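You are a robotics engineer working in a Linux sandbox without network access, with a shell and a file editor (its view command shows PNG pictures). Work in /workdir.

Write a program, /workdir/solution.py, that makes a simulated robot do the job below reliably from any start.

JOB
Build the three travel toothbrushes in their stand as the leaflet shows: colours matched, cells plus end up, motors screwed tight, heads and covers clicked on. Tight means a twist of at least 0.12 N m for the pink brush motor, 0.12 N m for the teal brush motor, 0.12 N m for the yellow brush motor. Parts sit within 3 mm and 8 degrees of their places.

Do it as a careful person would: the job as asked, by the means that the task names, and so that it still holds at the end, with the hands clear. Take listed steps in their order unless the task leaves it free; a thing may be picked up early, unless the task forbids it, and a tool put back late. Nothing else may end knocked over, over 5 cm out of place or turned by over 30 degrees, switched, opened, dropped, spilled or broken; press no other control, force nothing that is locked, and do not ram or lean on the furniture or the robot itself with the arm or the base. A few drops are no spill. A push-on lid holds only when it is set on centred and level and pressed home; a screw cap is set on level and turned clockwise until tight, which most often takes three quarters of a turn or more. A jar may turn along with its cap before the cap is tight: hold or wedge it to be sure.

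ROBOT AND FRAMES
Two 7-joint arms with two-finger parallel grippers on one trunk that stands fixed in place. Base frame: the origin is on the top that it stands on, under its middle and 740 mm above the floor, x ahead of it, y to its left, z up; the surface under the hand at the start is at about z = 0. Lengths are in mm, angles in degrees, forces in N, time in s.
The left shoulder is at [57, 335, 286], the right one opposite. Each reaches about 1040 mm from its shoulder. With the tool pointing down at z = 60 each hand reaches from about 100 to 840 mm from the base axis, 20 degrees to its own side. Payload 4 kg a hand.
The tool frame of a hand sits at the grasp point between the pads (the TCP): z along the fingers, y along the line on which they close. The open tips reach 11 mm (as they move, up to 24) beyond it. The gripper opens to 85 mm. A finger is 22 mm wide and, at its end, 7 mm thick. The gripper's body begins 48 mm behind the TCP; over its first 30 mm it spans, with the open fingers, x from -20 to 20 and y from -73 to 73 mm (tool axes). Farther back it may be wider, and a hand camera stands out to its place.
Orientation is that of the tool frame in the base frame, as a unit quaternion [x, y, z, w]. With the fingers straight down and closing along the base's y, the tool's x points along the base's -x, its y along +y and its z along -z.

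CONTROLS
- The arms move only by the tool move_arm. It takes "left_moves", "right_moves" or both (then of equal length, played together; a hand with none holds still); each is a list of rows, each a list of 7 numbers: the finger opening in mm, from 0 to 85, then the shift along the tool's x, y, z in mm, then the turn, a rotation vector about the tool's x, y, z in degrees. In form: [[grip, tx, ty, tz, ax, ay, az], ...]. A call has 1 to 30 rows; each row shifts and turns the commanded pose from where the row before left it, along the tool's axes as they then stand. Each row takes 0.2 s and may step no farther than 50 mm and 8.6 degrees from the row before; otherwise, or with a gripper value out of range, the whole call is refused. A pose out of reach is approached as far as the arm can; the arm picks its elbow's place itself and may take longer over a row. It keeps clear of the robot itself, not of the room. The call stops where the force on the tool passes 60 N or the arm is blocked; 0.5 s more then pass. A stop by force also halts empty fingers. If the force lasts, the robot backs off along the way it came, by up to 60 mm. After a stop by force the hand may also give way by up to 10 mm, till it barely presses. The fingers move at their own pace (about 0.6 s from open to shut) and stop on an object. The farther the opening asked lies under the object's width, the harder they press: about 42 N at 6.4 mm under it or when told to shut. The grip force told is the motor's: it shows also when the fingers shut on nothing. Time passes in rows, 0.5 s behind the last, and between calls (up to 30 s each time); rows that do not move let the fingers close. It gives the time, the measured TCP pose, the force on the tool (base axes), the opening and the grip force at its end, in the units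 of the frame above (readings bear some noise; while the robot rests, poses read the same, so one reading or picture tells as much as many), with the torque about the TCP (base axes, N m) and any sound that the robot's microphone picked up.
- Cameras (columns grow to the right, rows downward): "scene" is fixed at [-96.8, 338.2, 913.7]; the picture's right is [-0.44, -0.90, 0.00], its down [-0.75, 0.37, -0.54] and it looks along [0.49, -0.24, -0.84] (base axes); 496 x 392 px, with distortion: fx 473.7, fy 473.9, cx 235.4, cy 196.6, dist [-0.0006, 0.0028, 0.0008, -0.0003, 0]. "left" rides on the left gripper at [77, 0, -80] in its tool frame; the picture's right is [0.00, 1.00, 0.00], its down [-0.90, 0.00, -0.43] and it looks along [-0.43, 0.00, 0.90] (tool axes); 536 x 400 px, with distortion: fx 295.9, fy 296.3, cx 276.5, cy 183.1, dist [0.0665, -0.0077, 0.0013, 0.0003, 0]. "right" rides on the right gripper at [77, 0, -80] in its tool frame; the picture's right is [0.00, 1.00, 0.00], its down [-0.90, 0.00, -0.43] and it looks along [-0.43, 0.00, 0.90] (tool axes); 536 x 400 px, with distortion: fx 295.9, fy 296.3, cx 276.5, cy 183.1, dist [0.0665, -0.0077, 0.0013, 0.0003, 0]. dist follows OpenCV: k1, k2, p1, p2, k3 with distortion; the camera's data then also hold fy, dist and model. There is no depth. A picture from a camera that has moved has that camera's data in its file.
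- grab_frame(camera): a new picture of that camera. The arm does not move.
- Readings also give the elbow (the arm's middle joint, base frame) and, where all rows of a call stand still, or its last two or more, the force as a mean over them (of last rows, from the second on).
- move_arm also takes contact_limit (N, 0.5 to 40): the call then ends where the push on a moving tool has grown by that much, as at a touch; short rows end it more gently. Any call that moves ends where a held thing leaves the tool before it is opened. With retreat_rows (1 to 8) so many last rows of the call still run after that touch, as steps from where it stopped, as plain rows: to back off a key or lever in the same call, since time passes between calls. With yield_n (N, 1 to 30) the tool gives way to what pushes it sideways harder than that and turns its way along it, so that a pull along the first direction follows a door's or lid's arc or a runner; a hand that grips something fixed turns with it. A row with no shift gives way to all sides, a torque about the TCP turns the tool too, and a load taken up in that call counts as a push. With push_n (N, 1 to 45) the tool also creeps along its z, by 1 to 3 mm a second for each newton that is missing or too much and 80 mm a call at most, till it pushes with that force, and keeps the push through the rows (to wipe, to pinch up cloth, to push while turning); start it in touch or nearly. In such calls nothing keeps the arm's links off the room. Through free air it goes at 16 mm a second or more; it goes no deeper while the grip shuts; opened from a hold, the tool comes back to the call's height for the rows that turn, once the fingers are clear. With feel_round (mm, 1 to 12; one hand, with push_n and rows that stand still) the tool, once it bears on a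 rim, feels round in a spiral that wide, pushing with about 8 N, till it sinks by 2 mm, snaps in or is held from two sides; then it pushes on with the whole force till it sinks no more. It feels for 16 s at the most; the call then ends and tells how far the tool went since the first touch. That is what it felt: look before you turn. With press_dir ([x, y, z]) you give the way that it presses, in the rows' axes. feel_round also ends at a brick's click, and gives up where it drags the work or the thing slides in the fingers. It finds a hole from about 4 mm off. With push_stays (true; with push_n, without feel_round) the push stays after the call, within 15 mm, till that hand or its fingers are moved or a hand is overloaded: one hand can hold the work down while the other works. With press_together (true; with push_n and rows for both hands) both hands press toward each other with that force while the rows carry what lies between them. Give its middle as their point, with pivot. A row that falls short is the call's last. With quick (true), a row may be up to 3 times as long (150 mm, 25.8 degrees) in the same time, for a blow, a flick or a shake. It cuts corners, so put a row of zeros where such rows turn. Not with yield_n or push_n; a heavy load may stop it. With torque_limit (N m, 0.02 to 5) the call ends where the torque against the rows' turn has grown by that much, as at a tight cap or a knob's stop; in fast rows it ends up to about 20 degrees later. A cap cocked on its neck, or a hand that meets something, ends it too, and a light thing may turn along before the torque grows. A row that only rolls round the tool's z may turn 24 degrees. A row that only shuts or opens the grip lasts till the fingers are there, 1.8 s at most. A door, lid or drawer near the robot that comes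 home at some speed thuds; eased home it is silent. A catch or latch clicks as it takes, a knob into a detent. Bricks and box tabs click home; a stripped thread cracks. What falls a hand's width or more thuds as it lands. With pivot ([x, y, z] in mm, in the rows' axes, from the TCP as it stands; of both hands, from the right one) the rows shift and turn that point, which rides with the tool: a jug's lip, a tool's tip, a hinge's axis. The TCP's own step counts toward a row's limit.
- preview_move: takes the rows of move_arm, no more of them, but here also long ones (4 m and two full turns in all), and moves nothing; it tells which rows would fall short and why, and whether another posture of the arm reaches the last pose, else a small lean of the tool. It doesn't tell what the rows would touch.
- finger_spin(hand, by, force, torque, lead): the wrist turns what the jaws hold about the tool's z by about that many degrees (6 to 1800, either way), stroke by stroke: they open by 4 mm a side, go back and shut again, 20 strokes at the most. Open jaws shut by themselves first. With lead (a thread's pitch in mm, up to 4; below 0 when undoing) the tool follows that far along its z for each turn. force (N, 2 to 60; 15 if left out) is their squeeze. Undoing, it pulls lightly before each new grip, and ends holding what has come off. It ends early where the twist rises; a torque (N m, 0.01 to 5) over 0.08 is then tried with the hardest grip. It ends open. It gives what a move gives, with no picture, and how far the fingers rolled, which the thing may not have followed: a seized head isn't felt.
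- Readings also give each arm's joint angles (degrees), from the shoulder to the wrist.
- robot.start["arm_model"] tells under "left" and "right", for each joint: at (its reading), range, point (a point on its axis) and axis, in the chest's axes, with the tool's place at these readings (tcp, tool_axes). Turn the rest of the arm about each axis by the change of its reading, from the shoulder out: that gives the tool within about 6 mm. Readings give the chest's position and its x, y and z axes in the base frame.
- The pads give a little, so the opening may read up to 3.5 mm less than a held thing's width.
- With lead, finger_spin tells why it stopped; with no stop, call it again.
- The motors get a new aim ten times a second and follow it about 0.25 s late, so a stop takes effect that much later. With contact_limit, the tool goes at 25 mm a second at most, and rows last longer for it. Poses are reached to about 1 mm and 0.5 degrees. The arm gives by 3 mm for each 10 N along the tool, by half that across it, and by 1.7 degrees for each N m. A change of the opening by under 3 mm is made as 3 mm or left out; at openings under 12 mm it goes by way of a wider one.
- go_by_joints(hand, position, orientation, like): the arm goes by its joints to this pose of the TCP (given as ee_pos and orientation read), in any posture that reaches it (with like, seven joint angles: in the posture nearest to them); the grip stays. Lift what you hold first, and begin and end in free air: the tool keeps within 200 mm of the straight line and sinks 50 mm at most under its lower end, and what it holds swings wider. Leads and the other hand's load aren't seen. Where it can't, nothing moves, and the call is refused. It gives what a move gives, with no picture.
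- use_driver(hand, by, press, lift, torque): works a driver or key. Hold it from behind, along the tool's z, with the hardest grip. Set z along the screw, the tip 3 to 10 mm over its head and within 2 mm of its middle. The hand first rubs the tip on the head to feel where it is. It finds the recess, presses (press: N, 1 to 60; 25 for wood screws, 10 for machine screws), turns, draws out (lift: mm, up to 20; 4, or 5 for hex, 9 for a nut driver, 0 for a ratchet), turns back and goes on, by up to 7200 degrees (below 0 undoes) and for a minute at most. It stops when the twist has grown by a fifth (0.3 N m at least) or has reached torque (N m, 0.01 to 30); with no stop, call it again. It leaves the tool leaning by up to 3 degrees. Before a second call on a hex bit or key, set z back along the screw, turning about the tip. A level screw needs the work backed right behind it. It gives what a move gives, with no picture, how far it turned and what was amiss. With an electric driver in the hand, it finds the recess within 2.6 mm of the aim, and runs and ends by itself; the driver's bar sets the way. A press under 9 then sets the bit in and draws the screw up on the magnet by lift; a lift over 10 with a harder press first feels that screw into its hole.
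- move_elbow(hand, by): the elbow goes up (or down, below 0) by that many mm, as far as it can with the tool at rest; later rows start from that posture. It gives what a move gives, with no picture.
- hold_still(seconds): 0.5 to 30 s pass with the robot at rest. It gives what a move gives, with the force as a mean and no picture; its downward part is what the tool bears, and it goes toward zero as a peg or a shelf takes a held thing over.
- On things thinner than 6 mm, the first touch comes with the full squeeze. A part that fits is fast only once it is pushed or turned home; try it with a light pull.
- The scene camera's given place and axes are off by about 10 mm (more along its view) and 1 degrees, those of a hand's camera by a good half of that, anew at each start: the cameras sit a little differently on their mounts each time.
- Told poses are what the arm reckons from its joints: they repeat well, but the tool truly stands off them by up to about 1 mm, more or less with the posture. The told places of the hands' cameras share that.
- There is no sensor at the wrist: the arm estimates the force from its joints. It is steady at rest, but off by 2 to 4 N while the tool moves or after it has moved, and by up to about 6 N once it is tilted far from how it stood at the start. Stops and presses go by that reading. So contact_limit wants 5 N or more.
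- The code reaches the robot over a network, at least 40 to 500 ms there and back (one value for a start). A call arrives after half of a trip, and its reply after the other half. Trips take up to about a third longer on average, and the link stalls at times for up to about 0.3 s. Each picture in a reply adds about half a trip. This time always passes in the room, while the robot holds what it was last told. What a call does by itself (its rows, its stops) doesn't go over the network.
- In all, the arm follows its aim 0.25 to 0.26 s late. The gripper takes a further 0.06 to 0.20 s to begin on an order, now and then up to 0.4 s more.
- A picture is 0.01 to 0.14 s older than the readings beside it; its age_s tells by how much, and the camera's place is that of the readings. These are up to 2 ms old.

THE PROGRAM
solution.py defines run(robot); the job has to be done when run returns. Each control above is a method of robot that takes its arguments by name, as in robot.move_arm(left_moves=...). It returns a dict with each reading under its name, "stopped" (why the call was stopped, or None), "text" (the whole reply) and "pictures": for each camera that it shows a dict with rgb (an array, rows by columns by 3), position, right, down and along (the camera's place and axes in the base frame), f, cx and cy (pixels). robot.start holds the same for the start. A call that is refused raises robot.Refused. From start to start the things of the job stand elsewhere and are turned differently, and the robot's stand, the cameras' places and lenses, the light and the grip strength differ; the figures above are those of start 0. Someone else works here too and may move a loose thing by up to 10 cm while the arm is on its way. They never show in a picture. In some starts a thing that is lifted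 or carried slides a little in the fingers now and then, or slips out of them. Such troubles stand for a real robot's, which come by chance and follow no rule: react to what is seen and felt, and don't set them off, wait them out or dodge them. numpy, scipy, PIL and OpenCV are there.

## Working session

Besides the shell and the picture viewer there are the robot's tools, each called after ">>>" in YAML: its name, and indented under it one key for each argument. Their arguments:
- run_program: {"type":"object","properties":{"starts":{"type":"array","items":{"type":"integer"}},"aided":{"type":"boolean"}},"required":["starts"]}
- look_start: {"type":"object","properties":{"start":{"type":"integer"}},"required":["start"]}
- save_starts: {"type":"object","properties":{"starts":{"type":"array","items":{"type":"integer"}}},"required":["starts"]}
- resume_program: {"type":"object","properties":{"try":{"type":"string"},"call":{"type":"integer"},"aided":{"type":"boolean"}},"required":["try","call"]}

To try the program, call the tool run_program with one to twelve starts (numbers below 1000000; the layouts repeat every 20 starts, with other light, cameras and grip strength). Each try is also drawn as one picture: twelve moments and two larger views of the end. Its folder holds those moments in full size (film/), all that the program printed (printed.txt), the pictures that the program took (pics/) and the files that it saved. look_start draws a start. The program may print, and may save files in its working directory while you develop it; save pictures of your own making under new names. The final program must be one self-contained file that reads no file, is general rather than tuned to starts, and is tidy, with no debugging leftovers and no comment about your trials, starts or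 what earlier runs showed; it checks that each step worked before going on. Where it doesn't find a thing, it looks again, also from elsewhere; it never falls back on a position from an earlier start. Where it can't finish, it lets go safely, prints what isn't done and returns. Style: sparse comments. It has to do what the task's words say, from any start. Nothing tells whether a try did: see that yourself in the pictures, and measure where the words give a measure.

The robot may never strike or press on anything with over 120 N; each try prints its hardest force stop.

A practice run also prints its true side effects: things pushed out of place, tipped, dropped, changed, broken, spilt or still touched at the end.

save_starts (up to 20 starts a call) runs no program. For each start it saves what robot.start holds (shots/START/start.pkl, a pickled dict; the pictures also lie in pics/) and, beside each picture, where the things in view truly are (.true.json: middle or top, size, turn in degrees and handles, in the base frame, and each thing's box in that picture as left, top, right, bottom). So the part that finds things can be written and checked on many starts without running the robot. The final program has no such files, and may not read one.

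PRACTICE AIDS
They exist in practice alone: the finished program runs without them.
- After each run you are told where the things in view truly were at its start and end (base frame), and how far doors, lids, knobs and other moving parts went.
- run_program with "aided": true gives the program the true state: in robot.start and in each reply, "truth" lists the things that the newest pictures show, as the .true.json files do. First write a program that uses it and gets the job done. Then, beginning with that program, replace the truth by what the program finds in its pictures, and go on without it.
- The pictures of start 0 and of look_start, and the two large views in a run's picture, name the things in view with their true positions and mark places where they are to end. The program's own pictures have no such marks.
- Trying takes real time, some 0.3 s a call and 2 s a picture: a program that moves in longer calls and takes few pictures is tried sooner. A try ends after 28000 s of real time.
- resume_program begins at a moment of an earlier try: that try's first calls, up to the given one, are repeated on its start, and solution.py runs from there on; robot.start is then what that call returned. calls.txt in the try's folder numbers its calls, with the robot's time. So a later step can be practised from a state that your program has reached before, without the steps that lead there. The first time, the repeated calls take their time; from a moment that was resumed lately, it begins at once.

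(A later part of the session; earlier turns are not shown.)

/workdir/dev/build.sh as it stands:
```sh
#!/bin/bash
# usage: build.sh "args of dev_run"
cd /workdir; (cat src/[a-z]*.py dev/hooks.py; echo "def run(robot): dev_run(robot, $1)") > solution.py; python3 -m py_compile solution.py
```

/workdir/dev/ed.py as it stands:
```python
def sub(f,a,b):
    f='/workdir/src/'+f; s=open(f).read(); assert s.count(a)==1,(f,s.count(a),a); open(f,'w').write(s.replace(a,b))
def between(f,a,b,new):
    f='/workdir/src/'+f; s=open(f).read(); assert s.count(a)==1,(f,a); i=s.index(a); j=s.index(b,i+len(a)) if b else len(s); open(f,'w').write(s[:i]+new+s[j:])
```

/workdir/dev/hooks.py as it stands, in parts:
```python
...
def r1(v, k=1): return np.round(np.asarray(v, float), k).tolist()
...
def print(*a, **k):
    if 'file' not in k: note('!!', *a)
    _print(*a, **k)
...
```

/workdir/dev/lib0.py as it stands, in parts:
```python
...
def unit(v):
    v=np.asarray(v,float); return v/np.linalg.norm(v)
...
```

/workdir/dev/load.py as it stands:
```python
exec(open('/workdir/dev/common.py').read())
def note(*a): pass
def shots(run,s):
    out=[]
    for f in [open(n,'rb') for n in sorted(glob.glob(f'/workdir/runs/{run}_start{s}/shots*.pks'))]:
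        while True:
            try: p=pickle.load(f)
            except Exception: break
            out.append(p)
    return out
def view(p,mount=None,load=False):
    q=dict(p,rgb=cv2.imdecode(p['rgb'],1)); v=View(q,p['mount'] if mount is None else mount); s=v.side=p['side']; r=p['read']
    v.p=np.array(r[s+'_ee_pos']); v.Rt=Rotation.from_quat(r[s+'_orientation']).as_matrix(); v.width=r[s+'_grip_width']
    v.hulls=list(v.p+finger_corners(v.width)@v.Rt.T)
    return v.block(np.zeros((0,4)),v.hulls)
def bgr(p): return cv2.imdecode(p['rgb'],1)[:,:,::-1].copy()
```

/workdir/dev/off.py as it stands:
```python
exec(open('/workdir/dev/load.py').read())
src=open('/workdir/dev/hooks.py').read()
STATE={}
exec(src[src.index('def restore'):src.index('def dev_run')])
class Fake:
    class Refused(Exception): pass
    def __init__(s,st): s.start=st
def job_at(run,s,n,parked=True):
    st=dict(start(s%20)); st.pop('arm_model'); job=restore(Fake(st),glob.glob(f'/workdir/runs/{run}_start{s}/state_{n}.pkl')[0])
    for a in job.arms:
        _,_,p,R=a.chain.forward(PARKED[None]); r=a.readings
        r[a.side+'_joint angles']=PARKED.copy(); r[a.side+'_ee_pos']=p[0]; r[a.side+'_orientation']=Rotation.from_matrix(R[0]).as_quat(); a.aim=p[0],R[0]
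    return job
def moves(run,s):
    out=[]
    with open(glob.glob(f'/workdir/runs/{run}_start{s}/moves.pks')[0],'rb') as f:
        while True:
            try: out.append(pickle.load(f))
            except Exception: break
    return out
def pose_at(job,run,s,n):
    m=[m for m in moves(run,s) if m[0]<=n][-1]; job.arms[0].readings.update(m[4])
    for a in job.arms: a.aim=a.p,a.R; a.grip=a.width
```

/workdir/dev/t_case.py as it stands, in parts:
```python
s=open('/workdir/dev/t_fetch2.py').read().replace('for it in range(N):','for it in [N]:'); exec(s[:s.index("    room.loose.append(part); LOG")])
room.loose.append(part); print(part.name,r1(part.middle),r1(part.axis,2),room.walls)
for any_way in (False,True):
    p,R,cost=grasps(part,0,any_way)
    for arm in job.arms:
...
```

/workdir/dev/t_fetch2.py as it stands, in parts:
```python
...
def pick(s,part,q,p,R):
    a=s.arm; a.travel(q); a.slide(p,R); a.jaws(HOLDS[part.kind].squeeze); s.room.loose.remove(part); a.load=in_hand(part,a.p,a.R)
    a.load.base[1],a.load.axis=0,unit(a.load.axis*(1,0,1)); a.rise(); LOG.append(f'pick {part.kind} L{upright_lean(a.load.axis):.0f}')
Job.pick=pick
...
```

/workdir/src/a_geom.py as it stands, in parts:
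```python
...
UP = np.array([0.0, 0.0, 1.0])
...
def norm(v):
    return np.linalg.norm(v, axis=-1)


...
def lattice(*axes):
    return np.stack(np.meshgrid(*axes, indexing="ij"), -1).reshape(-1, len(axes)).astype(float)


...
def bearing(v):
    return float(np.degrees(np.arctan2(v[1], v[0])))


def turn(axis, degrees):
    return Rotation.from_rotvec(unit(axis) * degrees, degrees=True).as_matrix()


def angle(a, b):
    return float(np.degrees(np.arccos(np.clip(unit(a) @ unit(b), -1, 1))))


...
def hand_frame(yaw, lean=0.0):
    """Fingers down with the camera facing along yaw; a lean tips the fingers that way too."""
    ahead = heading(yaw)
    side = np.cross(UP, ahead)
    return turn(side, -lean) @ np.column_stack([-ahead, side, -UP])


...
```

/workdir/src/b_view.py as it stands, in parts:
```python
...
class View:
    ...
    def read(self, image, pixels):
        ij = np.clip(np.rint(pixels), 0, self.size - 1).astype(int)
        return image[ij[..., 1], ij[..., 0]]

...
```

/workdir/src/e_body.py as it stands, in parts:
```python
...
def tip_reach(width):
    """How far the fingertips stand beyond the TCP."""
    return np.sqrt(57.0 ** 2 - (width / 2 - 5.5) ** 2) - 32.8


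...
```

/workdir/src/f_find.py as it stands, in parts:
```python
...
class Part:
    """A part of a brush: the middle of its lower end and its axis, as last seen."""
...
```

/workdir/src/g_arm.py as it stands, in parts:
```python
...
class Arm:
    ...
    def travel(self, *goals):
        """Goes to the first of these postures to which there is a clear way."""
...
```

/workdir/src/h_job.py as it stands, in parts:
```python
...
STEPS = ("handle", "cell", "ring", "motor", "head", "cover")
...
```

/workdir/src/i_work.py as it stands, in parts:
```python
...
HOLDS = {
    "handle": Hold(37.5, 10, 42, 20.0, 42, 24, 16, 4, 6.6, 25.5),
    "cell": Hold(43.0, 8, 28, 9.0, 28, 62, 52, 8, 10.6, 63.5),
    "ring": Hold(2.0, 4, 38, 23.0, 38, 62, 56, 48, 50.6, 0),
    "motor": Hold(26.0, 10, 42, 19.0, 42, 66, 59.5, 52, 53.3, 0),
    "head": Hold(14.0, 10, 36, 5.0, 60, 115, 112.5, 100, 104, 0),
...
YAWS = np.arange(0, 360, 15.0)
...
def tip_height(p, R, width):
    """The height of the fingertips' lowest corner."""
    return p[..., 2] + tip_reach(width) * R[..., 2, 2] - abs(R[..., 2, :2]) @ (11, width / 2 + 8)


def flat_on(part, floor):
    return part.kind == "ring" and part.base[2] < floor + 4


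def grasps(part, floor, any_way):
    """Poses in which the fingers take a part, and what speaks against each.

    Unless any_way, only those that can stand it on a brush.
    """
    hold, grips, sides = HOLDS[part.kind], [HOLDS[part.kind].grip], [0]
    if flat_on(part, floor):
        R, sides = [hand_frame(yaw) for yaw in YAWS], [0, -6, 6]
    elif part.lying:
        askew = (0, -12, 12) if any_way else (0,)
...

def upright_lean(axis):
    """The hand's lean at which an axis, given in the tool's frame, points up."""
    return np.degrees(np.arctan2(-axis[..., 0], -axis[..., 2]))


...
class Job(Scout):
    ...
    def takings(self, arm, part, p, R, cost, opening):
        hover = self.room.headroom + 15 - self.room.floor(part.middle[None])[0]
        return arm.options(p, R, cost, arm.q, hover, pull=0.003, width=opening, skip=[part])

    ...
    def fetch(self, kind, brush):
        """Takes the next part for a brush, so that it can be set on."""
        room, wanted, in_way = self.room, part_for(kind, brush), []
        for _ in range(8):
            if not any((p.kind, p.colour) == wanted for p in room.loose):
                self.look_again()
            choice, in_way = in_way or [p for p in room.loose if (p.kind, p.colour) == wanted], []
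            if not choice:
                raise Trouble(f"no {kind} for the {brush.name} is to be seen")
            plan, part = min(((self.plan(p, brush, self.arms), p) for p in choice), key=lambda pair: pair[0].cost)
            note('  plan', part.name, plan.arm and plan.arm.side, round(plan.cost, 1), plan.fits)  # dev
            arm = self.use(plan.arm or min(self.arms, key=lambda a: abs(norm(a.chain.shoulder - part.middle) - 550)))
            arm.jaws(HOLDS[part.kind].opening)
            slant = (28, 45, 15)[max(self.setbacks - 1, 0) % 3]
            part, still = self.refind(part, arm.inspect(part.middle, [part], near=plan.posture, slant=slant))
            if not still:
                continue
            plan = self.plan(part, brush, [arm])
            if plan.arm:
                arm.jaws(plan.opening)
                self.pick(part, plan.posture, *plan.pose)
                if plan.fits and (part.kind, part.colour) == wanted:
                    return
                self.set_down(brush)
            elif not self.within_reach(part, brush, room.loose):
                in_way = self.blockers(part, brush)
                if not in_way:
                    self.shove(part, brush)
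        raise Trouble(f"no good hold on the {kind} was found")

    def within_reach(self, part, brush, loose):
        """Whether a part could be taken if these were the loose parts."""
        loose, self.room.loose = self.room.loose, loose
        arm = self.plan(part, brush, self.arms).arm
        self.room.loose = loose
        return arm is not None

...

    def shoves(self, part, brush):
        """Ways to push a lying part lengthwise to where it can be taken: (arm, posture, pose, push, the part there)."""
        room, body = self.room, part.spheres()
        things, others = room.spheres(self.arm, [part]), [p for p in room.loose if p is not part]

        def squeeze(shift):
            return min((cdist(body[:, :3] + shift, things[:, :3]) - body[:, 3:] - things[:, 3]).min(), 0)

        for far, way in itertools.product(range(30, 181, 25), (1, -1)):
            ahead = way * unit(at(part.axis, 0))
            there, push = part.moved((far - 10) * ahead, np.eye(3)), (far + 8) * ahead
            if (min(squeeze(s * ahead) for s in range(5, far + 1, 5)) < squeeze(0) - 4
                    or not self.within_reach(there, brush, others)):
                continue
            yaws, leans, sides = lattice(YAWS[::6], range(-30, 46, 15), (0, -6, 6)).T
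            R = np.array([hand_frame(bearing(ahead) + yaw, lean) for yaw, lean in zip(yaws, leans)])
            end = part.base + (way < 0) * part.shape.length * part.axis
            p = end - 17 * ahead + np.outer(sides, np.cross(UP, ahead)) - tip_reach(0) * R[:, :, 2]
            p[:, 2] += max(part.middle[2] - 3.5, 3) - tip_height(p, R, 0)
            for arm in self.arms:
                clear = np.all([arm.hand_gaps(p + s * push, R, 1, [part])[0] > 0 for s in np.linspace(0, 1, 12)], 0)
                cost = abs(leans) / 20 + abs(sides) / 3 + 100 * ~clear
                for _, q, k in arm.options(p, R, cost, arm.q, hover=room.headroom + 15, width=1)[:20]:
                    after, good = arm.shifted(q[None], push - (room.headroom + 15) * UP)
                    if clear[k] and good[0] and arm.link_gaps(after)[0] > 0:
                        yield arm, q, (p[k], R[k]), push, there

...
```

>>> run_program:
  starts: [246,243]
  aided: false

```text
start 246: the program ran to its end; ended at 2441 s after 1302 calls; force stops 0; side effects: none; picture: runs/043_start246/film.png
truly, at the start (base frame, mm): stone toothbrush stand middle [420.0, 131.0, 12.0], turned 105.0 degrees; pink brush handle middle [659.0, -92.0, 29.0], turned 149.0 degrees; battery cell middle [630.0, 115.0, 25.0], turned 27.0 degrees; black seal ring middle [718.0, 16.0, 19.0], turned 180.0 degrees; teal brush handle middle [546.0, 114.0, 29.0], turned -156.0 degrees; battery cell middle [693.0, 94.0, 25.0], turned -172.0 degrees; black seal ring middle [660.0, 16.0, 19.0], turned 180.0 degrees; yellow brush handle middle [398.0, -95.0, 29.0], turned -60.0 degrees; battery cell middle [578.0, 221.0, 25.0], turned -141.0 degrees; black seal ring middle [602.0, 16.0, 19.0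], turned 180.0 degrees; pink brush motor middle [269.0, 159.0, 13.0], turned 57.0 degrees; pink brush head middle [160.0, 16.0, 42.0], turned -180.0 degrees; pink brush cover middle [283.0, 275.0, 13.0], turned 170.0 degrees; teal brush motor middle [318.0, -99.0, 13.0], turned -5.0 degrees; teal brush head middle [102.0, 16.0, 42.0], turned -180.0 degrees; teal brush cover middle [309.0, -10.0, 13.0], turned -1.0 degrees
truly, at the end (base frame, mm): stone toothbrush stand middle [422.0, 130.0, 12.0], turned 104.0 degrees; pink brush handle middle [439.0, 63.0, 33.0], turned -175.0 degrees; black seal ring middle [404.0, 198.0, 50.0], turned 140.0 degrees; teal brush handle middle [422.0, 130.0, 33.0], turned -142.0 degrees; yellow brush handle middle [404.0, 198.0, 33.0], turned -11.0 degrees; black seal ring middle [422.0, 129.0, 50.0], turned -167.0 degrees; pink brush motor middle [439.0, 63.0, 83.0], turned -121.0 degrees; pink brush head middle [439.0, 63.0, 134.0], turned 177.0 degrees; pink brush cover middle [439.0, 63.0, 134.0], turned -55.0 degrees; teal brush motor middle [422.0, 130.0, 83.0], turned -93.0 degrees; teal brush head middle [422.0, 130.0, 134.0], turned -157.0 degrees; teal brush cover middle [422.0, 130.0, 134.0], turned -166.0 degrees; yellow brush motor middle [404.0, 198.0, 83.0], turned 75.0 degrees; yellow brush head middle [404.0, 198.0, 134.0], turned -150.0 degrees; yellow brush cover middle [404.0, 198.0, 134.0], turned -102.0 degrees
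teal brush, head: the teal head has slid in the fingers
DONE

start 243: the program ran to its end; ended at 2243 s after 1195 calls; force stops 0; side effects: none; picture: runs/043_start243/film.png
truly, at the start (base frame, mm): stone toothbrush stand middle [365.0, -114.0, 12.0], turned 0.0 degrees; pink brush handle middle [-46.0, -131.0, 29.0], turned 94.0 degrees; battery cell middle [128.0, 167.0, 25.0], turned 80.0 degrees; black seal ring middle [94.0, -98.0, 19.0], turned 1.0 degrees; teal brush handle middle [413.0, 113.0, 29.0], turned -8.0 degrees; battery cell middle [172.0, -38.0, 33.0], turned 159.0 degrees; black seal ring middle [152.0, -97.0, 19.0], turned 1.0 degrees; yellow brush handle middle [525.0, -192.0, 29.0], turned -78.0 degrees; battery cell middle [371.0, 46.0, 25.0], turned 142.0 degrees; black seal ring middle [210.0, -95.0, 19.0], turned 1.0 degrees; pink brush motor middle [594.0, -109.0, 13.0], turned 168.0 degrees; pink brush head middle [646.0, -26.0, 42.0], turned 1.0 degrees; pink brush cover middle [649.0, -113.0, 13.0], turned 49.0 degrees; teal brush motor middle [795.0, 81.0, 13.0], turned -161.0 degrees; teal brush head middle [704.0, -25.0, 42.0], turned 1.0 degrees; teal brush cover middle [646.0, -209.0, 13.0], turned 16.0 degrees
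truly, at the end (base frame, mm): stone toothbrush stand middle [367.0, -115.0, 12.0], turned 0.0 degrees; pink brush handle middle [297.0, -115.0, 33.0], turned 173.0 degrees; battery cell middle [438.0, -114.0, 33.0], turned 26.0 degrees; black seal ring middle [437.0, -114.0, 50.0], turned 64.0 degrees; teal brush handle middle [366.0, -114.0, 33.0], turned -55.0 degrees; black seal ring middle [297.0, -114.0, 50.0], turned -10.0 degrees; yellow brush handle middle [437.0, -114.0, 33.0], turned -73.0 degrees; black seal ring middle [367.0, -114.0, 50.0], turned -3.0 degrees; pink brush motor middle [297.0, -115.0, 83.0], turned 73.0 degrees; pink brush head middle [297.0, -115.0, 134.0], turned 1.0 degrees; pink brush cover middle [297.0, -115.0, 134.0], turned -96.0 degrees; teal brush motor middle [366.0, -114.0, 83.0], turned 27.0 degrees; teal brush head middle [366.0, -114.0, 134.0], turned 0.0 degrees; teal brush cover middle [366.0, -114.0, 134.0], turned 101.0 degrees; yellow brush motor middle [437.0, -114.0, 83.0], turned -44.0 degrees; yellow brush head middle [437.0, -114.0, 134.0], turned 2.0 degrees
DONE
```

```bash
cd /workdir && dev/final.sh; sed -n '/== motor yellow/,/stroke/p' runs/043_start246/log.txt | cut -c1-170; grep -h "load" runs/043_start24[36]/log.txt | awk '{ for(i=1;i<=NF;i++) if($i=="amount" && $(i+1)>0.6) print }' | cut -c1-170
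```

```text
2050 lines; long: []
unused: []
[1336|74|708] == motor yellow brush
[1336|75|708]   plan yellow motor left 22.7 False
[1351|75|716]    refind yellow motor [197.1, -153.0, 13.0] [-0.86, -0.51, 0.03] 0.93 0.89
[1362|76|723]    at grasp [1.6, 0.7, 0.2] 0.93 0.74 lean -58.4
[1363|76|724]    width 25.5 23.5
[1367|78|727]    set down 1.1 [565.0, 258.5, 27.8]
[1390|79|736]   plan yellow motor left 0.4 True
[1410|80|746]    refind yellow motor [560.0, 239.8, 21.0] [0.0, 0.0, 1.0] 1.0 0.87
[1422|80|754]    at grasp [0.3, 0.1, -0.2] 0.97 0.87 lean 0.1
[1424|80|755]    width 25.5 23.0
[1438|81|766]    measure yellow brush [402.6, 197.7, 62.1] [-1.1, -0.5] 0.96 246
[1443|82|770]    load [-2.5, 0.0, 2.4, -0.2, 5.0, 0.0, -0.0] amount 0.62 match 0.61 0.49 89 width 25.5
[1453|82|777]    felt [401.9, 197.1, 96.3] [0.4, -0.1, -0.1] [-1.9, -2.2, 4.5]
[1453|82|777]    insert motor (0, 0) height 56.5 [-1.9, -2.2, 4.5]
[1467|82|787]    measure yellow brush [404.4, 196.6, 115.4] [0.8, -0.9] 0.96 189
[1467|82|787]    gauge motor 56.0 0.97 176
[1481|83|793]    push [404.5, 197.2, 94.3] [-3.7, -0.6, 16.4]
[1482|83|794]    push [404.5, 197.1, 94.3] [-3.2, 0.2, 18.6]
[1487|83|795]    stroke [21.0, 27.0, 0.0, 118.0, 0.0, 35.0, 9.0] [-14.0, 38.0, -52.0, 118.0, 43.0, 45.0, 146.0] links [184.2, 183.1] sunk 1.3 [-2.9, 0.9, 16.8] -0.1
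[1443|82|770]    load [-2.5, 0.0, 2.4, -0.2, 5.0, 0.0, -0.0] amount 0.62 match 0.61 0.49 89 width 25.5
[1650|87|879]    load [5.8, 0.3, -6.1, -0.1, -12.7, 0.0, 0.1] amount 1.59 match 0.46 0.86 57 width 12.6
```

```bash
cd /workdir && tail -3 runs/042_start246/calls.txt; grep -h "dev_run(robot, " runs/03[135]_*/solution.py | grep "def run" | head -3; dev/build.sh "state='/workdir/runs/043_start246/state_708.pkl', until='head'"
```

```text
868 1649.6 s go_by_joints
869 1652.6 s go_by_joints
870 1653.7 s move_arm
def run(robot): dev_run(robot, '/workdir/runs/034_start202/state_1473.pkl', again=('cover','teal',0))
```

>>> resume_program:
  try: "042_start246"
  call: 868
  aided: false

```text
start 246: the program ran to its end; ended at 1989 s after 158 calls; force stops 0; side effects: none; picture: runs/044_start246/film.png
truly, at the start (base frame, mm): stone toothbrush stand middle [420.0, 131.0, 12.0], turned 105.0 degrees; pink brush handle middle [659.0, -92.0, 29.0], turned 149.0 degrees; battery cell middle [630.0, 115.0, 25.0], turned 27.0 degrees; black seal ring middle [718.0, 16.0, 19.0], turned 180.0 degrees; teal brush handle middle [546.0, 114.0, 29.0], turned -156.0 degrees; battery cell middle [693.0, 94.0, 25.0], turned -172.0 degrees; black seal ring middle [660.0, 16.0, 19.0], turned 180.0 degrees; yellow brush handle middle [398.0, -95.0, 29.0], turned -60.0 degrees; battery cell middle [578.0, 221.0, 25.0], turned -141.0 degrees; black seal ring middle [602.0, 16.0, 19.0], turned 180.0 degrees; pink brush motor middle [269.0, 159.0, 13.0], turned 57.0 degrees; pink brush head middle [160.0, 16.0, 42.0], turned -180.0 degrees; pink brush cover middle [283.0, 275.0, 13.0], turned 170.0 degrees; teal brush motor middle [318.0, -99.0, 13.0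], turned -5.0 degrees; teal brush head middle [102.0, 16.0, 42.0], turned -180.0 degrees; teal brush cover middle [309.0, -10.0, 13.0], turned -1.0 degrees
truly, at the end (base frame, mm): stone toothbrush stand middle [421.0, 130.0, 12.0], turned 105.0 degrees; pink brush handle middle [439.0, 63.0, 33.0], turned -177.0 degrees; teal brush handle middle [422.0, 131.0, 33.0], turned -142.0 degrees; yellow brush handle middle [404.0, 198.0, 33.0], turned 1.0 degrees; pink brush motor middle [439.0, 63.0, 83.0], turned -121.0 degrees; pink brush head middle [160.0, 16.0, 42.0], turned -180.0 degrees; pink brush cover middle [283.0, 275.0, 13.0], turned 170.0 degrees; teal brush motor middle [422.0, 131.0, 83.0], turned -90.0 degrees; teal brush head middle [102.0, 16.0, 42.0], turned -180.0 degrees; teal brush cover middle [309.0, -10.0, 13.0], turned -1.0 degrees; yellow brush motor middle [167.0, -297.0, 13.0], turned -33.0 degrees; yellow brush head middle [218.0, 16.0, 42.0], turned -180.0 degrees; yellow brush cover middle [74.0, 144.0, 13.0], turned -66.0 degrees
yellow brush, motor: the yellow motor is out of the hands' reach
yellow brush, motor: the yellow motor is out of the hands' reach
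yellow brush, motor: the yellow motor is out of the hands' reach
yellow brush, motor: the yellow motor is out of the hands' reach
yellow brush, motor: the yellow motor is out of the hands' reach
yellow brush, motor: the yellow motor is out of the hands' reach
yellow brush, motor: the yellow motor is out of the hands' reach
Traceback (most recent call last):
  File "solution.py", line 2158, in dev_run
    job.build(kind, brush); job.checkpoint()
    ~~~~~~~~~^^^^^^^^^^^^^
  File "solution.py", line 2054, in build
    raise Trouble(f"the {kind} of the {brush.name} isn't in place")
<run_path>.Trouble: the motor of the yellow brush isn't in place
```

```bash
cd /workdir && dev/final.sh; grep -v "measure\|gauge" runs/044_start246/log.txt | head -32 | cut -c1-150; ls runs/044_start246/pics/*.png | sed 's/.*\///' | sort -n | head -14 | tr '\n' ' '
```

```text
2050 lines; long: []
unused: []
[0|1|0] == motor yellow brush
[0|2|0]   plan yellow motor left 22.6 False
[1664|2|8]    refind yellow motor [198.2, -153.8, 13.5] [-0.87, -0.5, 0.0] 0.0 0.0
[1664|3|8]    found [205.9, -237.5, 21.2] [0.02, 0.01, 1.0] 0.46 0.69
[1664|3|8]   plan yellow motor left 1.4 True
[1677|4|16]    refind yellow motor [206.5, -237.1, 21.5] [-0.01, -0.0, -1.0] 0.09 0.64
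[1677|4|16]    found [201.0, -242.9, 12.9] [-0.69, -0.72, 0.0] 0.95 0.93
[1677|5|16]   plan yellow motor None inf None
[1698|5|24]    refind yellow motor [200.8, -243.2, 12.9] [-0.69, -0.72, -0.01] 0.93 0.96
[1698|6|24]    shove left [214.4, -204.4, 34.1] [-43.5, -45.6, 0.0]
[1727|7|34]   plan yellow motor left 29.2 False
[1752|7|44]    refind yellow motor [172.8, -287.2, 13.1] [-0.54, -0.84, -0.02] 0.93 0.95
[1752|10|44] !! yellow brush, motor: the yellow motor is out of the hands' reach
[1752|10|44] 
[1770|11|53]   plan yellow motor None inf None
[1795|11|64]    refind yellow motor [173.0, -286.6, 13.4] [-0.55, -0.84, -0.0] 0.95 0.94
[1795|13|64] !! yellow brush, motor: the yellow motor is out of the hands' reach
[1795|13|64] 
[1810|14|73]   plan yellow motor None inf None
[1837|14|83]    refind yellow motor [173.1, -286.7, 13.4] [-0.55, -0.84, -0.01] 0.97 0.94
[1837|17|83] !! yellow brush, motor: the yellow motor is out of the hands' reach
[1837|17|83] 
[1852|17|91]   plan yellow motor None inf None
[1871|18|100]    refind yellow motor [172.7, -286.8, 13.4] [-0.55, -0.83, 0.0] 0.95 0.94
[1871|20|100] !! yellow brush, motor: the yellow motor is out of the hands' reach
[1871|20|100] 
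[1884|21|108]   plan yellow motor None inf None
[1901|21|117]    refind yellow motor [173.1, -286.8, 13.6] [-0.55, -0.83, 0.01] 0.95 0.94
[1901|24|117] !! yellow brush, motor: the yellow motor is out of the hands' reach
[1901|24|117] 
[1916|25|126]   plan yellow motor None inf None
[1942|25|135]    refind yellow motor [173.1, -286.8, 13.5] [-0.55, -0.84, -0.0] 0.96 0.94
935_left.png 939_left.png 943_left.png 947_left.png 951_left.png 955_left.png 972_left.png 976_left.png 982_left.png 985_left.png 992_left.png 997_left.png 1003_left.png 1006_left.png 
```

```bash
cd /workdir && cat > dev/t_246.py <<'EOF'
exec(open('/workdir/dev/off.py').read())
job=job_at('043',246,708); room=job.room
brush=[b for b in room.brushes if b.colour=='yellow'][0]
room.loose=[p for p in room.loose if (p.kind,p.colour)!=('motor','yellow')]; hold=HOLDS['motor']
for m,ax in (((200.8,-243.2,12.9),(-0.69,-0.72,0)),((173,-287,13),(-0.55,-0.84,0))):
    ax=unit(ax); part=Part('motor','yellow',np.array(m)-20.5*ax,ax)
    C=lattice((1,-1),np.arange(-60,61,7.5),(0,-12,12,-24,24,-36,36),(0,-12,12,-24,24),(1,.6,1.4))
    R=np.array([turn(ax,roll)@hand_frame(bearing(way*ax)+skew,lean) for way,lean,skew,roll,g in C])
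    p=part.base+np.outer(C[:,4]*20.5,ax)+(hold.depth-tip_reach(hold.squeeze))*R[:,:,2]
    for w in (42,31.4):
        P=p.copy(); P[:,2]+=np.maximum(1.5-np.minimum(tip_height(p,R,hold.squeeze),tip_height(p,R,w)),0)
        for arm in job.arms:
            t=time.time(); f=job.takings(arm,part,P,R,abs(C[:,2])+abs(C[:,3]),w); ks=sorted({k for _,_,k in f})
            print(m[:2],w,arm.side,len(ks),r1(time.time()-t),sorted(Counter((int(C[k,2]),int(C[k,3])) for k in ks).items()), sorted({(int(C[k,0]),int(C[k,1])) for k in ks}))
EOF
python3 -W ignore dev/t_246.py
```

```text
(200.8, -243.2) 42 left 35 0.5 [((-36, 24), 16), ((-24, 24), 12), ((-12, 24), 6), ((0, 24), 1)] [(-1, -7), (-1, 0), (-1, 7), (-1, 15), (1, -30), (1, -22), (1, -15), (1, -7), (1, 0)]
(200.8, -243.2) 42 right 0 0.2 [] []
(200.8, -243.2) 31.4 left 35 0.4 [((-36, 24), 16), ((-24, 24), 12), ((-12, 24), 6), ((0, 24), 1)] [(-1, -7), (-1, 0), (-1, 7), (-1, 15), (1, -30), (1, -22), (1, -15), (1, -7), (1, 0)]
(200.8, -243.2) 31.4 right 0 0.3 [] []
(173, -287) 42 left 42 0.4 [((-12, 24), 3), ((0, 12), 1), ((0, 24), 6), ((12, 24), 5), ((24, 24), 9), ((36, 12), 6), ((36, 24), 12)] [(-1, -52), (-1, -45), (-1, -37), (-1, -30), (-1, -22), (1, 7), (1, 15), (1, 22), (1, 30), (1, 37)]
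(173, -287) 42 right 16 0.3 [((24, 24), 1), ((36, 12), 5), ((36, 24), 10)] [(-1, -60), (-1, -52), (-1, -45), (-1, -37), (-1, -30), (1, 30), (1, 37)]
(173, -287) 31.4 left 41 0.5 [((-12, 24), 3), ((0, 12), 1), ((0, 24), 6), ((12, 24), 5), ((24, 24), 9), ((36, 12), 6), ((36, 24), 11)] [(-1, -52), (-1, -45), (-1, -37), (-1, -30), (-1, -22), (1, 7), (1, 15), (1, 22), (1, 30), (1, 37)]
(173, -287) 31.4 right 16 0.3 [((24, 24), 1), ((36, 12), 5), ((36, 24), 10)] [(-1, -60), (-1, -52), (-1, -45), (-1, -37), (-1, -30), (1, 30), (1, 37)]
```

```bash
cd /workdir && python3 - <<'PY'
exec(open('dev/ed.py').read())
between('i_work.py','def grasps(','def upright_lean(','''def grasps(part, floor, opening, any_way):
    """Poses in which the fingers take a part, and what speaks against each.

    Unless any_way, only those that can stand it on a brush.
    """
    hold, grips, sides = HOLDS[part.kind], [HOLDS[part.kind].grip], [0]
    if flat_on(part, floor):
        R, sides = [hand_frame(yaw) for yaw in YAWS], [0, -6, 6]
    elif part.lying:
        a = np.radians([0, -12, 12, -24, 24] if any_way else [0])
        skews = np.degrees(a[2 * part.shape.radius / np.cos(a) + 22 * abs(np.tan(a)) < opening])
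        rolls = np.degrees(a[(opening / 2 + 8) * abs(np.sin(a)) < part.shape.radius - 2])
        R = [turn(part.axis, roll) @ hand_frame(bearing(way * part.axis) + skew, lean)
             for way, lean, skew, roll in itertools.product((1, -1), range(-60, 46, 15), skews, rolls)]
        grips = part.shape.middle * np.array([1, 0.6, 1.4]) if any_way else grips
    else:
        upward = part.axis * np.sign(part.axis[2])
        tilt = turn(np.cross(UP, upward), angle(UP, upward) * (angle(UP, upward) > 6))
        R = [tilt @ hand_frame(yaw, lean) for yaw in YAWS for lean in (-30, -15, 0, 15, 30, 45, 60)]
        grips = grips if part.axis[2] > 0 else [max(12, part.shape.length - 55)]
    k, grip, side = lattice(range(len(R)), grips, sides).T
    R = np.array(R)[k.astype(int)]
    p = part.base + np.outer(grip, part.axis) + side[:, None] * R[:, :, 0]
    p += (hold.depth - tip_reach(hold.squeeze)) * R[:, :, 2]
    support = max(floor, part.base[2] + 2 if part.kind == "head" and not part.lying else 0)
    lowest = np.minimum(tip_height(p, R, hold.squeeze), tip_height(p, R, opening))
    up_the_pads = UP - R[:, 2:, 1] * R[:, :, 1]
    p += np.maximum(support + 1.5 - lowest, 0)[:, None] * up_the_pads / up_the_pads[:, 2:]
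    cost = (np.degrees(np.arccos(-R[:, 2, 2])) / 40) ** 2 + (abs(side) + abs(grip - grips[0])) / 6
    cost += 8 * part.lying * (abs(R[:, 2, 1]) + abs(R[:, :, 1] @ part.axis))
    lean = upright_lean(part.axis @ R)
    if any_way:
        cant_stand, cant_lie = abs(lean + 6) > 56, abs(lean) > 142
        cost += 3 * cant_stand + 5 * cant_lie
    keep = any_way | (abs(lean) < 62)
    return p[keep], R[keep], cost[keep]


''')
sub('i_work.py','grasps(part, floor, any_way)\n','grasps(part, floor, opening, any_way)\n')
sub('i_work.py','elif not self.within_reach(part, brush, room.loose):','elif not self.plan(part, brush, self.arms).arm:')
between('i_work.py','    def within_reach(','    def shoves(','''    def plan_among(self, loose, part, brush):
        """How a part could be taken if these were the loose parts."""
        loose, self.room.loose = self.room.loose, loose
        plan = self.plan(part, brush, self.arms)
        self.room.loose = loose
        return plan

    def blockers(self, part, brush):
        """The neighbours that can be moved away and so would free a part."""
        loose = self.room.loose
        return [other for other in loose if 0 < norm(other.middle - part.middle) < 100
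                and (other.lying or other.kind in STEPS[:2]) and self.plan(other, brush, self.arms).arm
                and self.plan_among([p for p in loose if p is not other], part, brush).arm]

''')
sub('i_work.py','or not self.within_reach(there, brush, others)):','or self.plan_among(others, there, brush).opening != HOLDS[part.kind].opening):')
s=open('dev/t_case.py').read().replace('grasps(part,0,any_way)','grasps(part,0,2*sh.radius+6,any_way)'); open('dev/t_case.py','w').write(s)
s=open('dev/t_fetch2.py').read().replace("LOG.append(f'pick {part.kind} L{upright_lean(a.load.axis):.0f}')","LOG.append(f'pick {part.kind} L{upright_lean(a.load.axis):.0f}'+(' SNUG' if w0<HOLDS[part.kind].opening else ''))").replace("a=s.arm; a.travel(q)","a=s.arm; w0=a.grip; a.travel(q)"); open('dev/t_fetch2.py','w').write(s)
PY
for k in 0 1; do timeout 550 python3 -W ignore dev/t_fetch2.py 1$k 400 > /tmp/f$k.txt 2>&1 & done; wait; cat /tmp/f[01].txt | wc -l; grep -hv "^ok$" /tmp/f[01].txt | grep -c "^ok"; grep -c SNUG /tmp/f[01].txt; grep -c shove /tmp/f[01].txt; grep -h "^FAIL\|Error" /tmp/f[01].txt | cut -c1-150; dev/final.sh
```

```text
299
131
/tmp/f0.txt:2
/tmp/f1.txt:2
/tmp/f0.txt:2
/tmp/f1.txt:5
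FAIL 95 029 125 1337 cover lie [479.0, 26.0, 13.0] -104 ["!the pink cover is out of the hands' reach", "!the pink cover is out of the hands' reach", "
FAIL 109 029 124 705 motor lie [256.0, 18.0, 13.0] -106 ["!the pink motor is out of the hands' reach", "!the pink motor is out of the hands' reach", "
FAIL 131 029 120 838 head roll [486.0, 89.0, 6.0] -164 ["!the teal head is out of the hands' reach", "!the teal head is out of the hands' reach", "!th
FAIL 6 030 116 261 cell roll [436.0, -403.0, 7.0] -137 ['!the right hand gets no view of the place', '!the right hand gets no view of the place', '!th
FAIL 40 029 120 84 handle roll [208.0, -449.0, 12.0] -179 ['!the right hand gets no view of the place', '!the right hand gets no view of the place', '
FAIL 105 029 103 353 ring up [152.0, -313.0, 2.0] 0 ["!the ring is out of the hands' reach", "!the ring is out of the hands' reach", "!the ring is out
FAIL 135 029 111 345 ring up [121.0, 271.0, 2.0] 0 ["!the ring is out of the hands' reach", "!the ring is out of the hands' reach", "!the ring is out 
2053 lines; long: []
unused: []
```

```bash
cd /workdir && cp -r src bak/src_045 && dev/build.sh "state='/workdir/runs/043_start246/state_708.pkl', until='head'"
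```

```text
(no output)
```

>>> resume_program:
  try: "042_start246"
  call: 868
  aided: false

```text
start 246: the program ran to its end; ended at 1971 s after 160 calls; force stops 0; side effects: none; picture: runs/045_start246/film.png
truly, at the start (base frame, mm): stone toothbrush stand middle [420.0, 131.0, 12.0], turned 105.0 degrees; pink brush handle middle [659.0, -92.0, 29.0], turned 149.0 degrees; battery cell middle [630.0, 115.0, 25.0], turned 27.0 degrees; black seal ring middle [718.0, 16.0, 19.0], turned 180.0 degrees; teal brush handle middle [546.0, 114.0, 29.0], turned -156.0 degrees; battery cell middle [693.0, 94.0, 25.0], turned -172.0 degrees; black seal ring middle [660.0, 16.0, 19.0], turned 180.0 degrees; yellow brush handle middle [398.0, -95.0, 29.0], turned -60.0 degrees; battery cell middle [578.0, 221.0, 25.0], turned -141.0 degrees; black seal ring middle [602.0, 16.0, 19.0], turned 180.0 degrees; pink brush motor middle [269.0, 159.0, 13.0], turned 57.0 degrees; pink brush head middle [160.0, 16.0, 42.0], turned -180.0 degrees; pink brush cover middle [283.0, 275.0, 13.0], turned 170.0 degrees; teal brush motor middle [318.0, -99.0, 13.0], turned -5.0 degrees; teal brush head middle [102.0, 16.0, 42.0], turned -180.0 degrees; teal brush cover middle [309.0, -10.0, 13.0], turned -1.0 degrees
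truly, at the end (base frame, mm): stone toothbrush stand middle [422.0, 130.0, 12.0], turned 104.0 degrees; pink brush handle middle [440.0, 63.0, 33.0], turned -178.0 degrees; black seal ring middle [405.0, 200.0, 50.0], turned -121.0 degrees; teal brush handle middle [423.0, 131.0, 33.0], turned -142.0 degrees; black seal ring middle [440.0, 64.0, 50.0], turned 180.0 degrees; yellow brush handle middle [405.0, 199.0, 33.0], turned 14.0 degrees; black seal ring middle [423.0, 131.0, 50.0], turned -165.0 degrees; pink brush motor middle [440.0, 63.0, 83.0], turned -121.0 degrees; pink brush head middle [160.0, 16.0, 42.0], turned -180.0 degrees; pink brush cover middle [283.0, 275.0, 13.0], turned 170.0 degrees; teal brush motor middle [423.0, 131.0, 83.0], turned -90.0 degrees; teal brush head middle [102.0, 16.0, 42.0], turned -180.0 degrees; teal brush cover middle [309.0, -10.0, 13.0], turned -1.0 degrees; yellow brush motor middle [405.0, 199.0, 83.0], turned -100.0 degrees; yellow brush head middle [218.0, 16.0, 42.0], turned -180.0 degrees; yellow brush cover middle [74.0, 144.0, 13.0], turned -66.0 degrees
DONE
```

```bash
cd /workdir && dev/final.sh; grep -v "measure\|push\|stroke" runs/045_start246/log.txt | head -32 | cut -c1-150
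```

```text
2053 lines; long: []
unused: []
[0|0|0] == motor yellow brush
[0|1|0]   plan yellow motor left 22.6 False
[1664|2|8]    refind yellow motor [198.2, -153.8, 13.5] [-0.87, -0.5, 0.0] 0.0 0.0
[1664|2|8]    found [206.2, -237.6, 21.7] [0.03, 0.02, 1.0] 0.45 0.7
[1664|3|8]   plan yellow motor left 1.4 True
[1678|3|16]    refind yellow motor [205.9, -237.4, 21.9] [-0.02, -0.01, -1.0] 0.1 0.64
[1678|4|16]    found [201.1, -242.6, 13.5] [-0.69, -0.72, -0.0] 0.88 0.93
[1678|4|16]   plan yellow motor left 50.3 False
[1706|5|27]    refind yellow motor [200.4, -243.2, 13.4] [-0.69, -0.72, -0.0] 0.82 0.93
[1719|5|35]    at grasp [-0.8, 0.1, -0.1] 0.77 0.96 lean 75.0
[1722|5|36]    width 25.9 23.7
[1726|8|39]    set down 3.2 [560.0, 237.7, 36.2]
[1743|8|44]    felt [560.2, 237.2, 36.7] [0.4, -0.3, -0.1] [-1.8, -0.6, 2.0]
[1747|9|47]   plan yellow motor left 2.8 True
[1762|9|54]    refind yellow motor [560.9, 240.9, 13.3] [0.02, -1.0, 0.03] 0.91 0.94
[1772|10|60]    at grasp [0.1, 0.0, -0.1] 0.71 0.93 lean 58.4
[1774|10|61]    width 25.2 23.4
[1798|11|75]    load [0.6, 0.0, -1.1, 0.0, 1.5, -0.0, 0.0] amount 0.19 match 0.68 0.62 104 width 25.2
[1805|11|79]    felt [411.0, 209.7, 89.4] [0.2, 0.2, -0.2] [-4.2, 0.1, 6.5]
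[1805|11|79]    insert motor (0, 0) height 55.6 [-4.2, 0.1, 6.5]
[1817|12|88]    gauge motor 56.0 0.98 176
[1961|13|156]    gauge motor 51.9 0.99 174
[1961|13|156] checkpoint 864
[1961|13|156] !! DONE
[1971|13|160] memory 171
```

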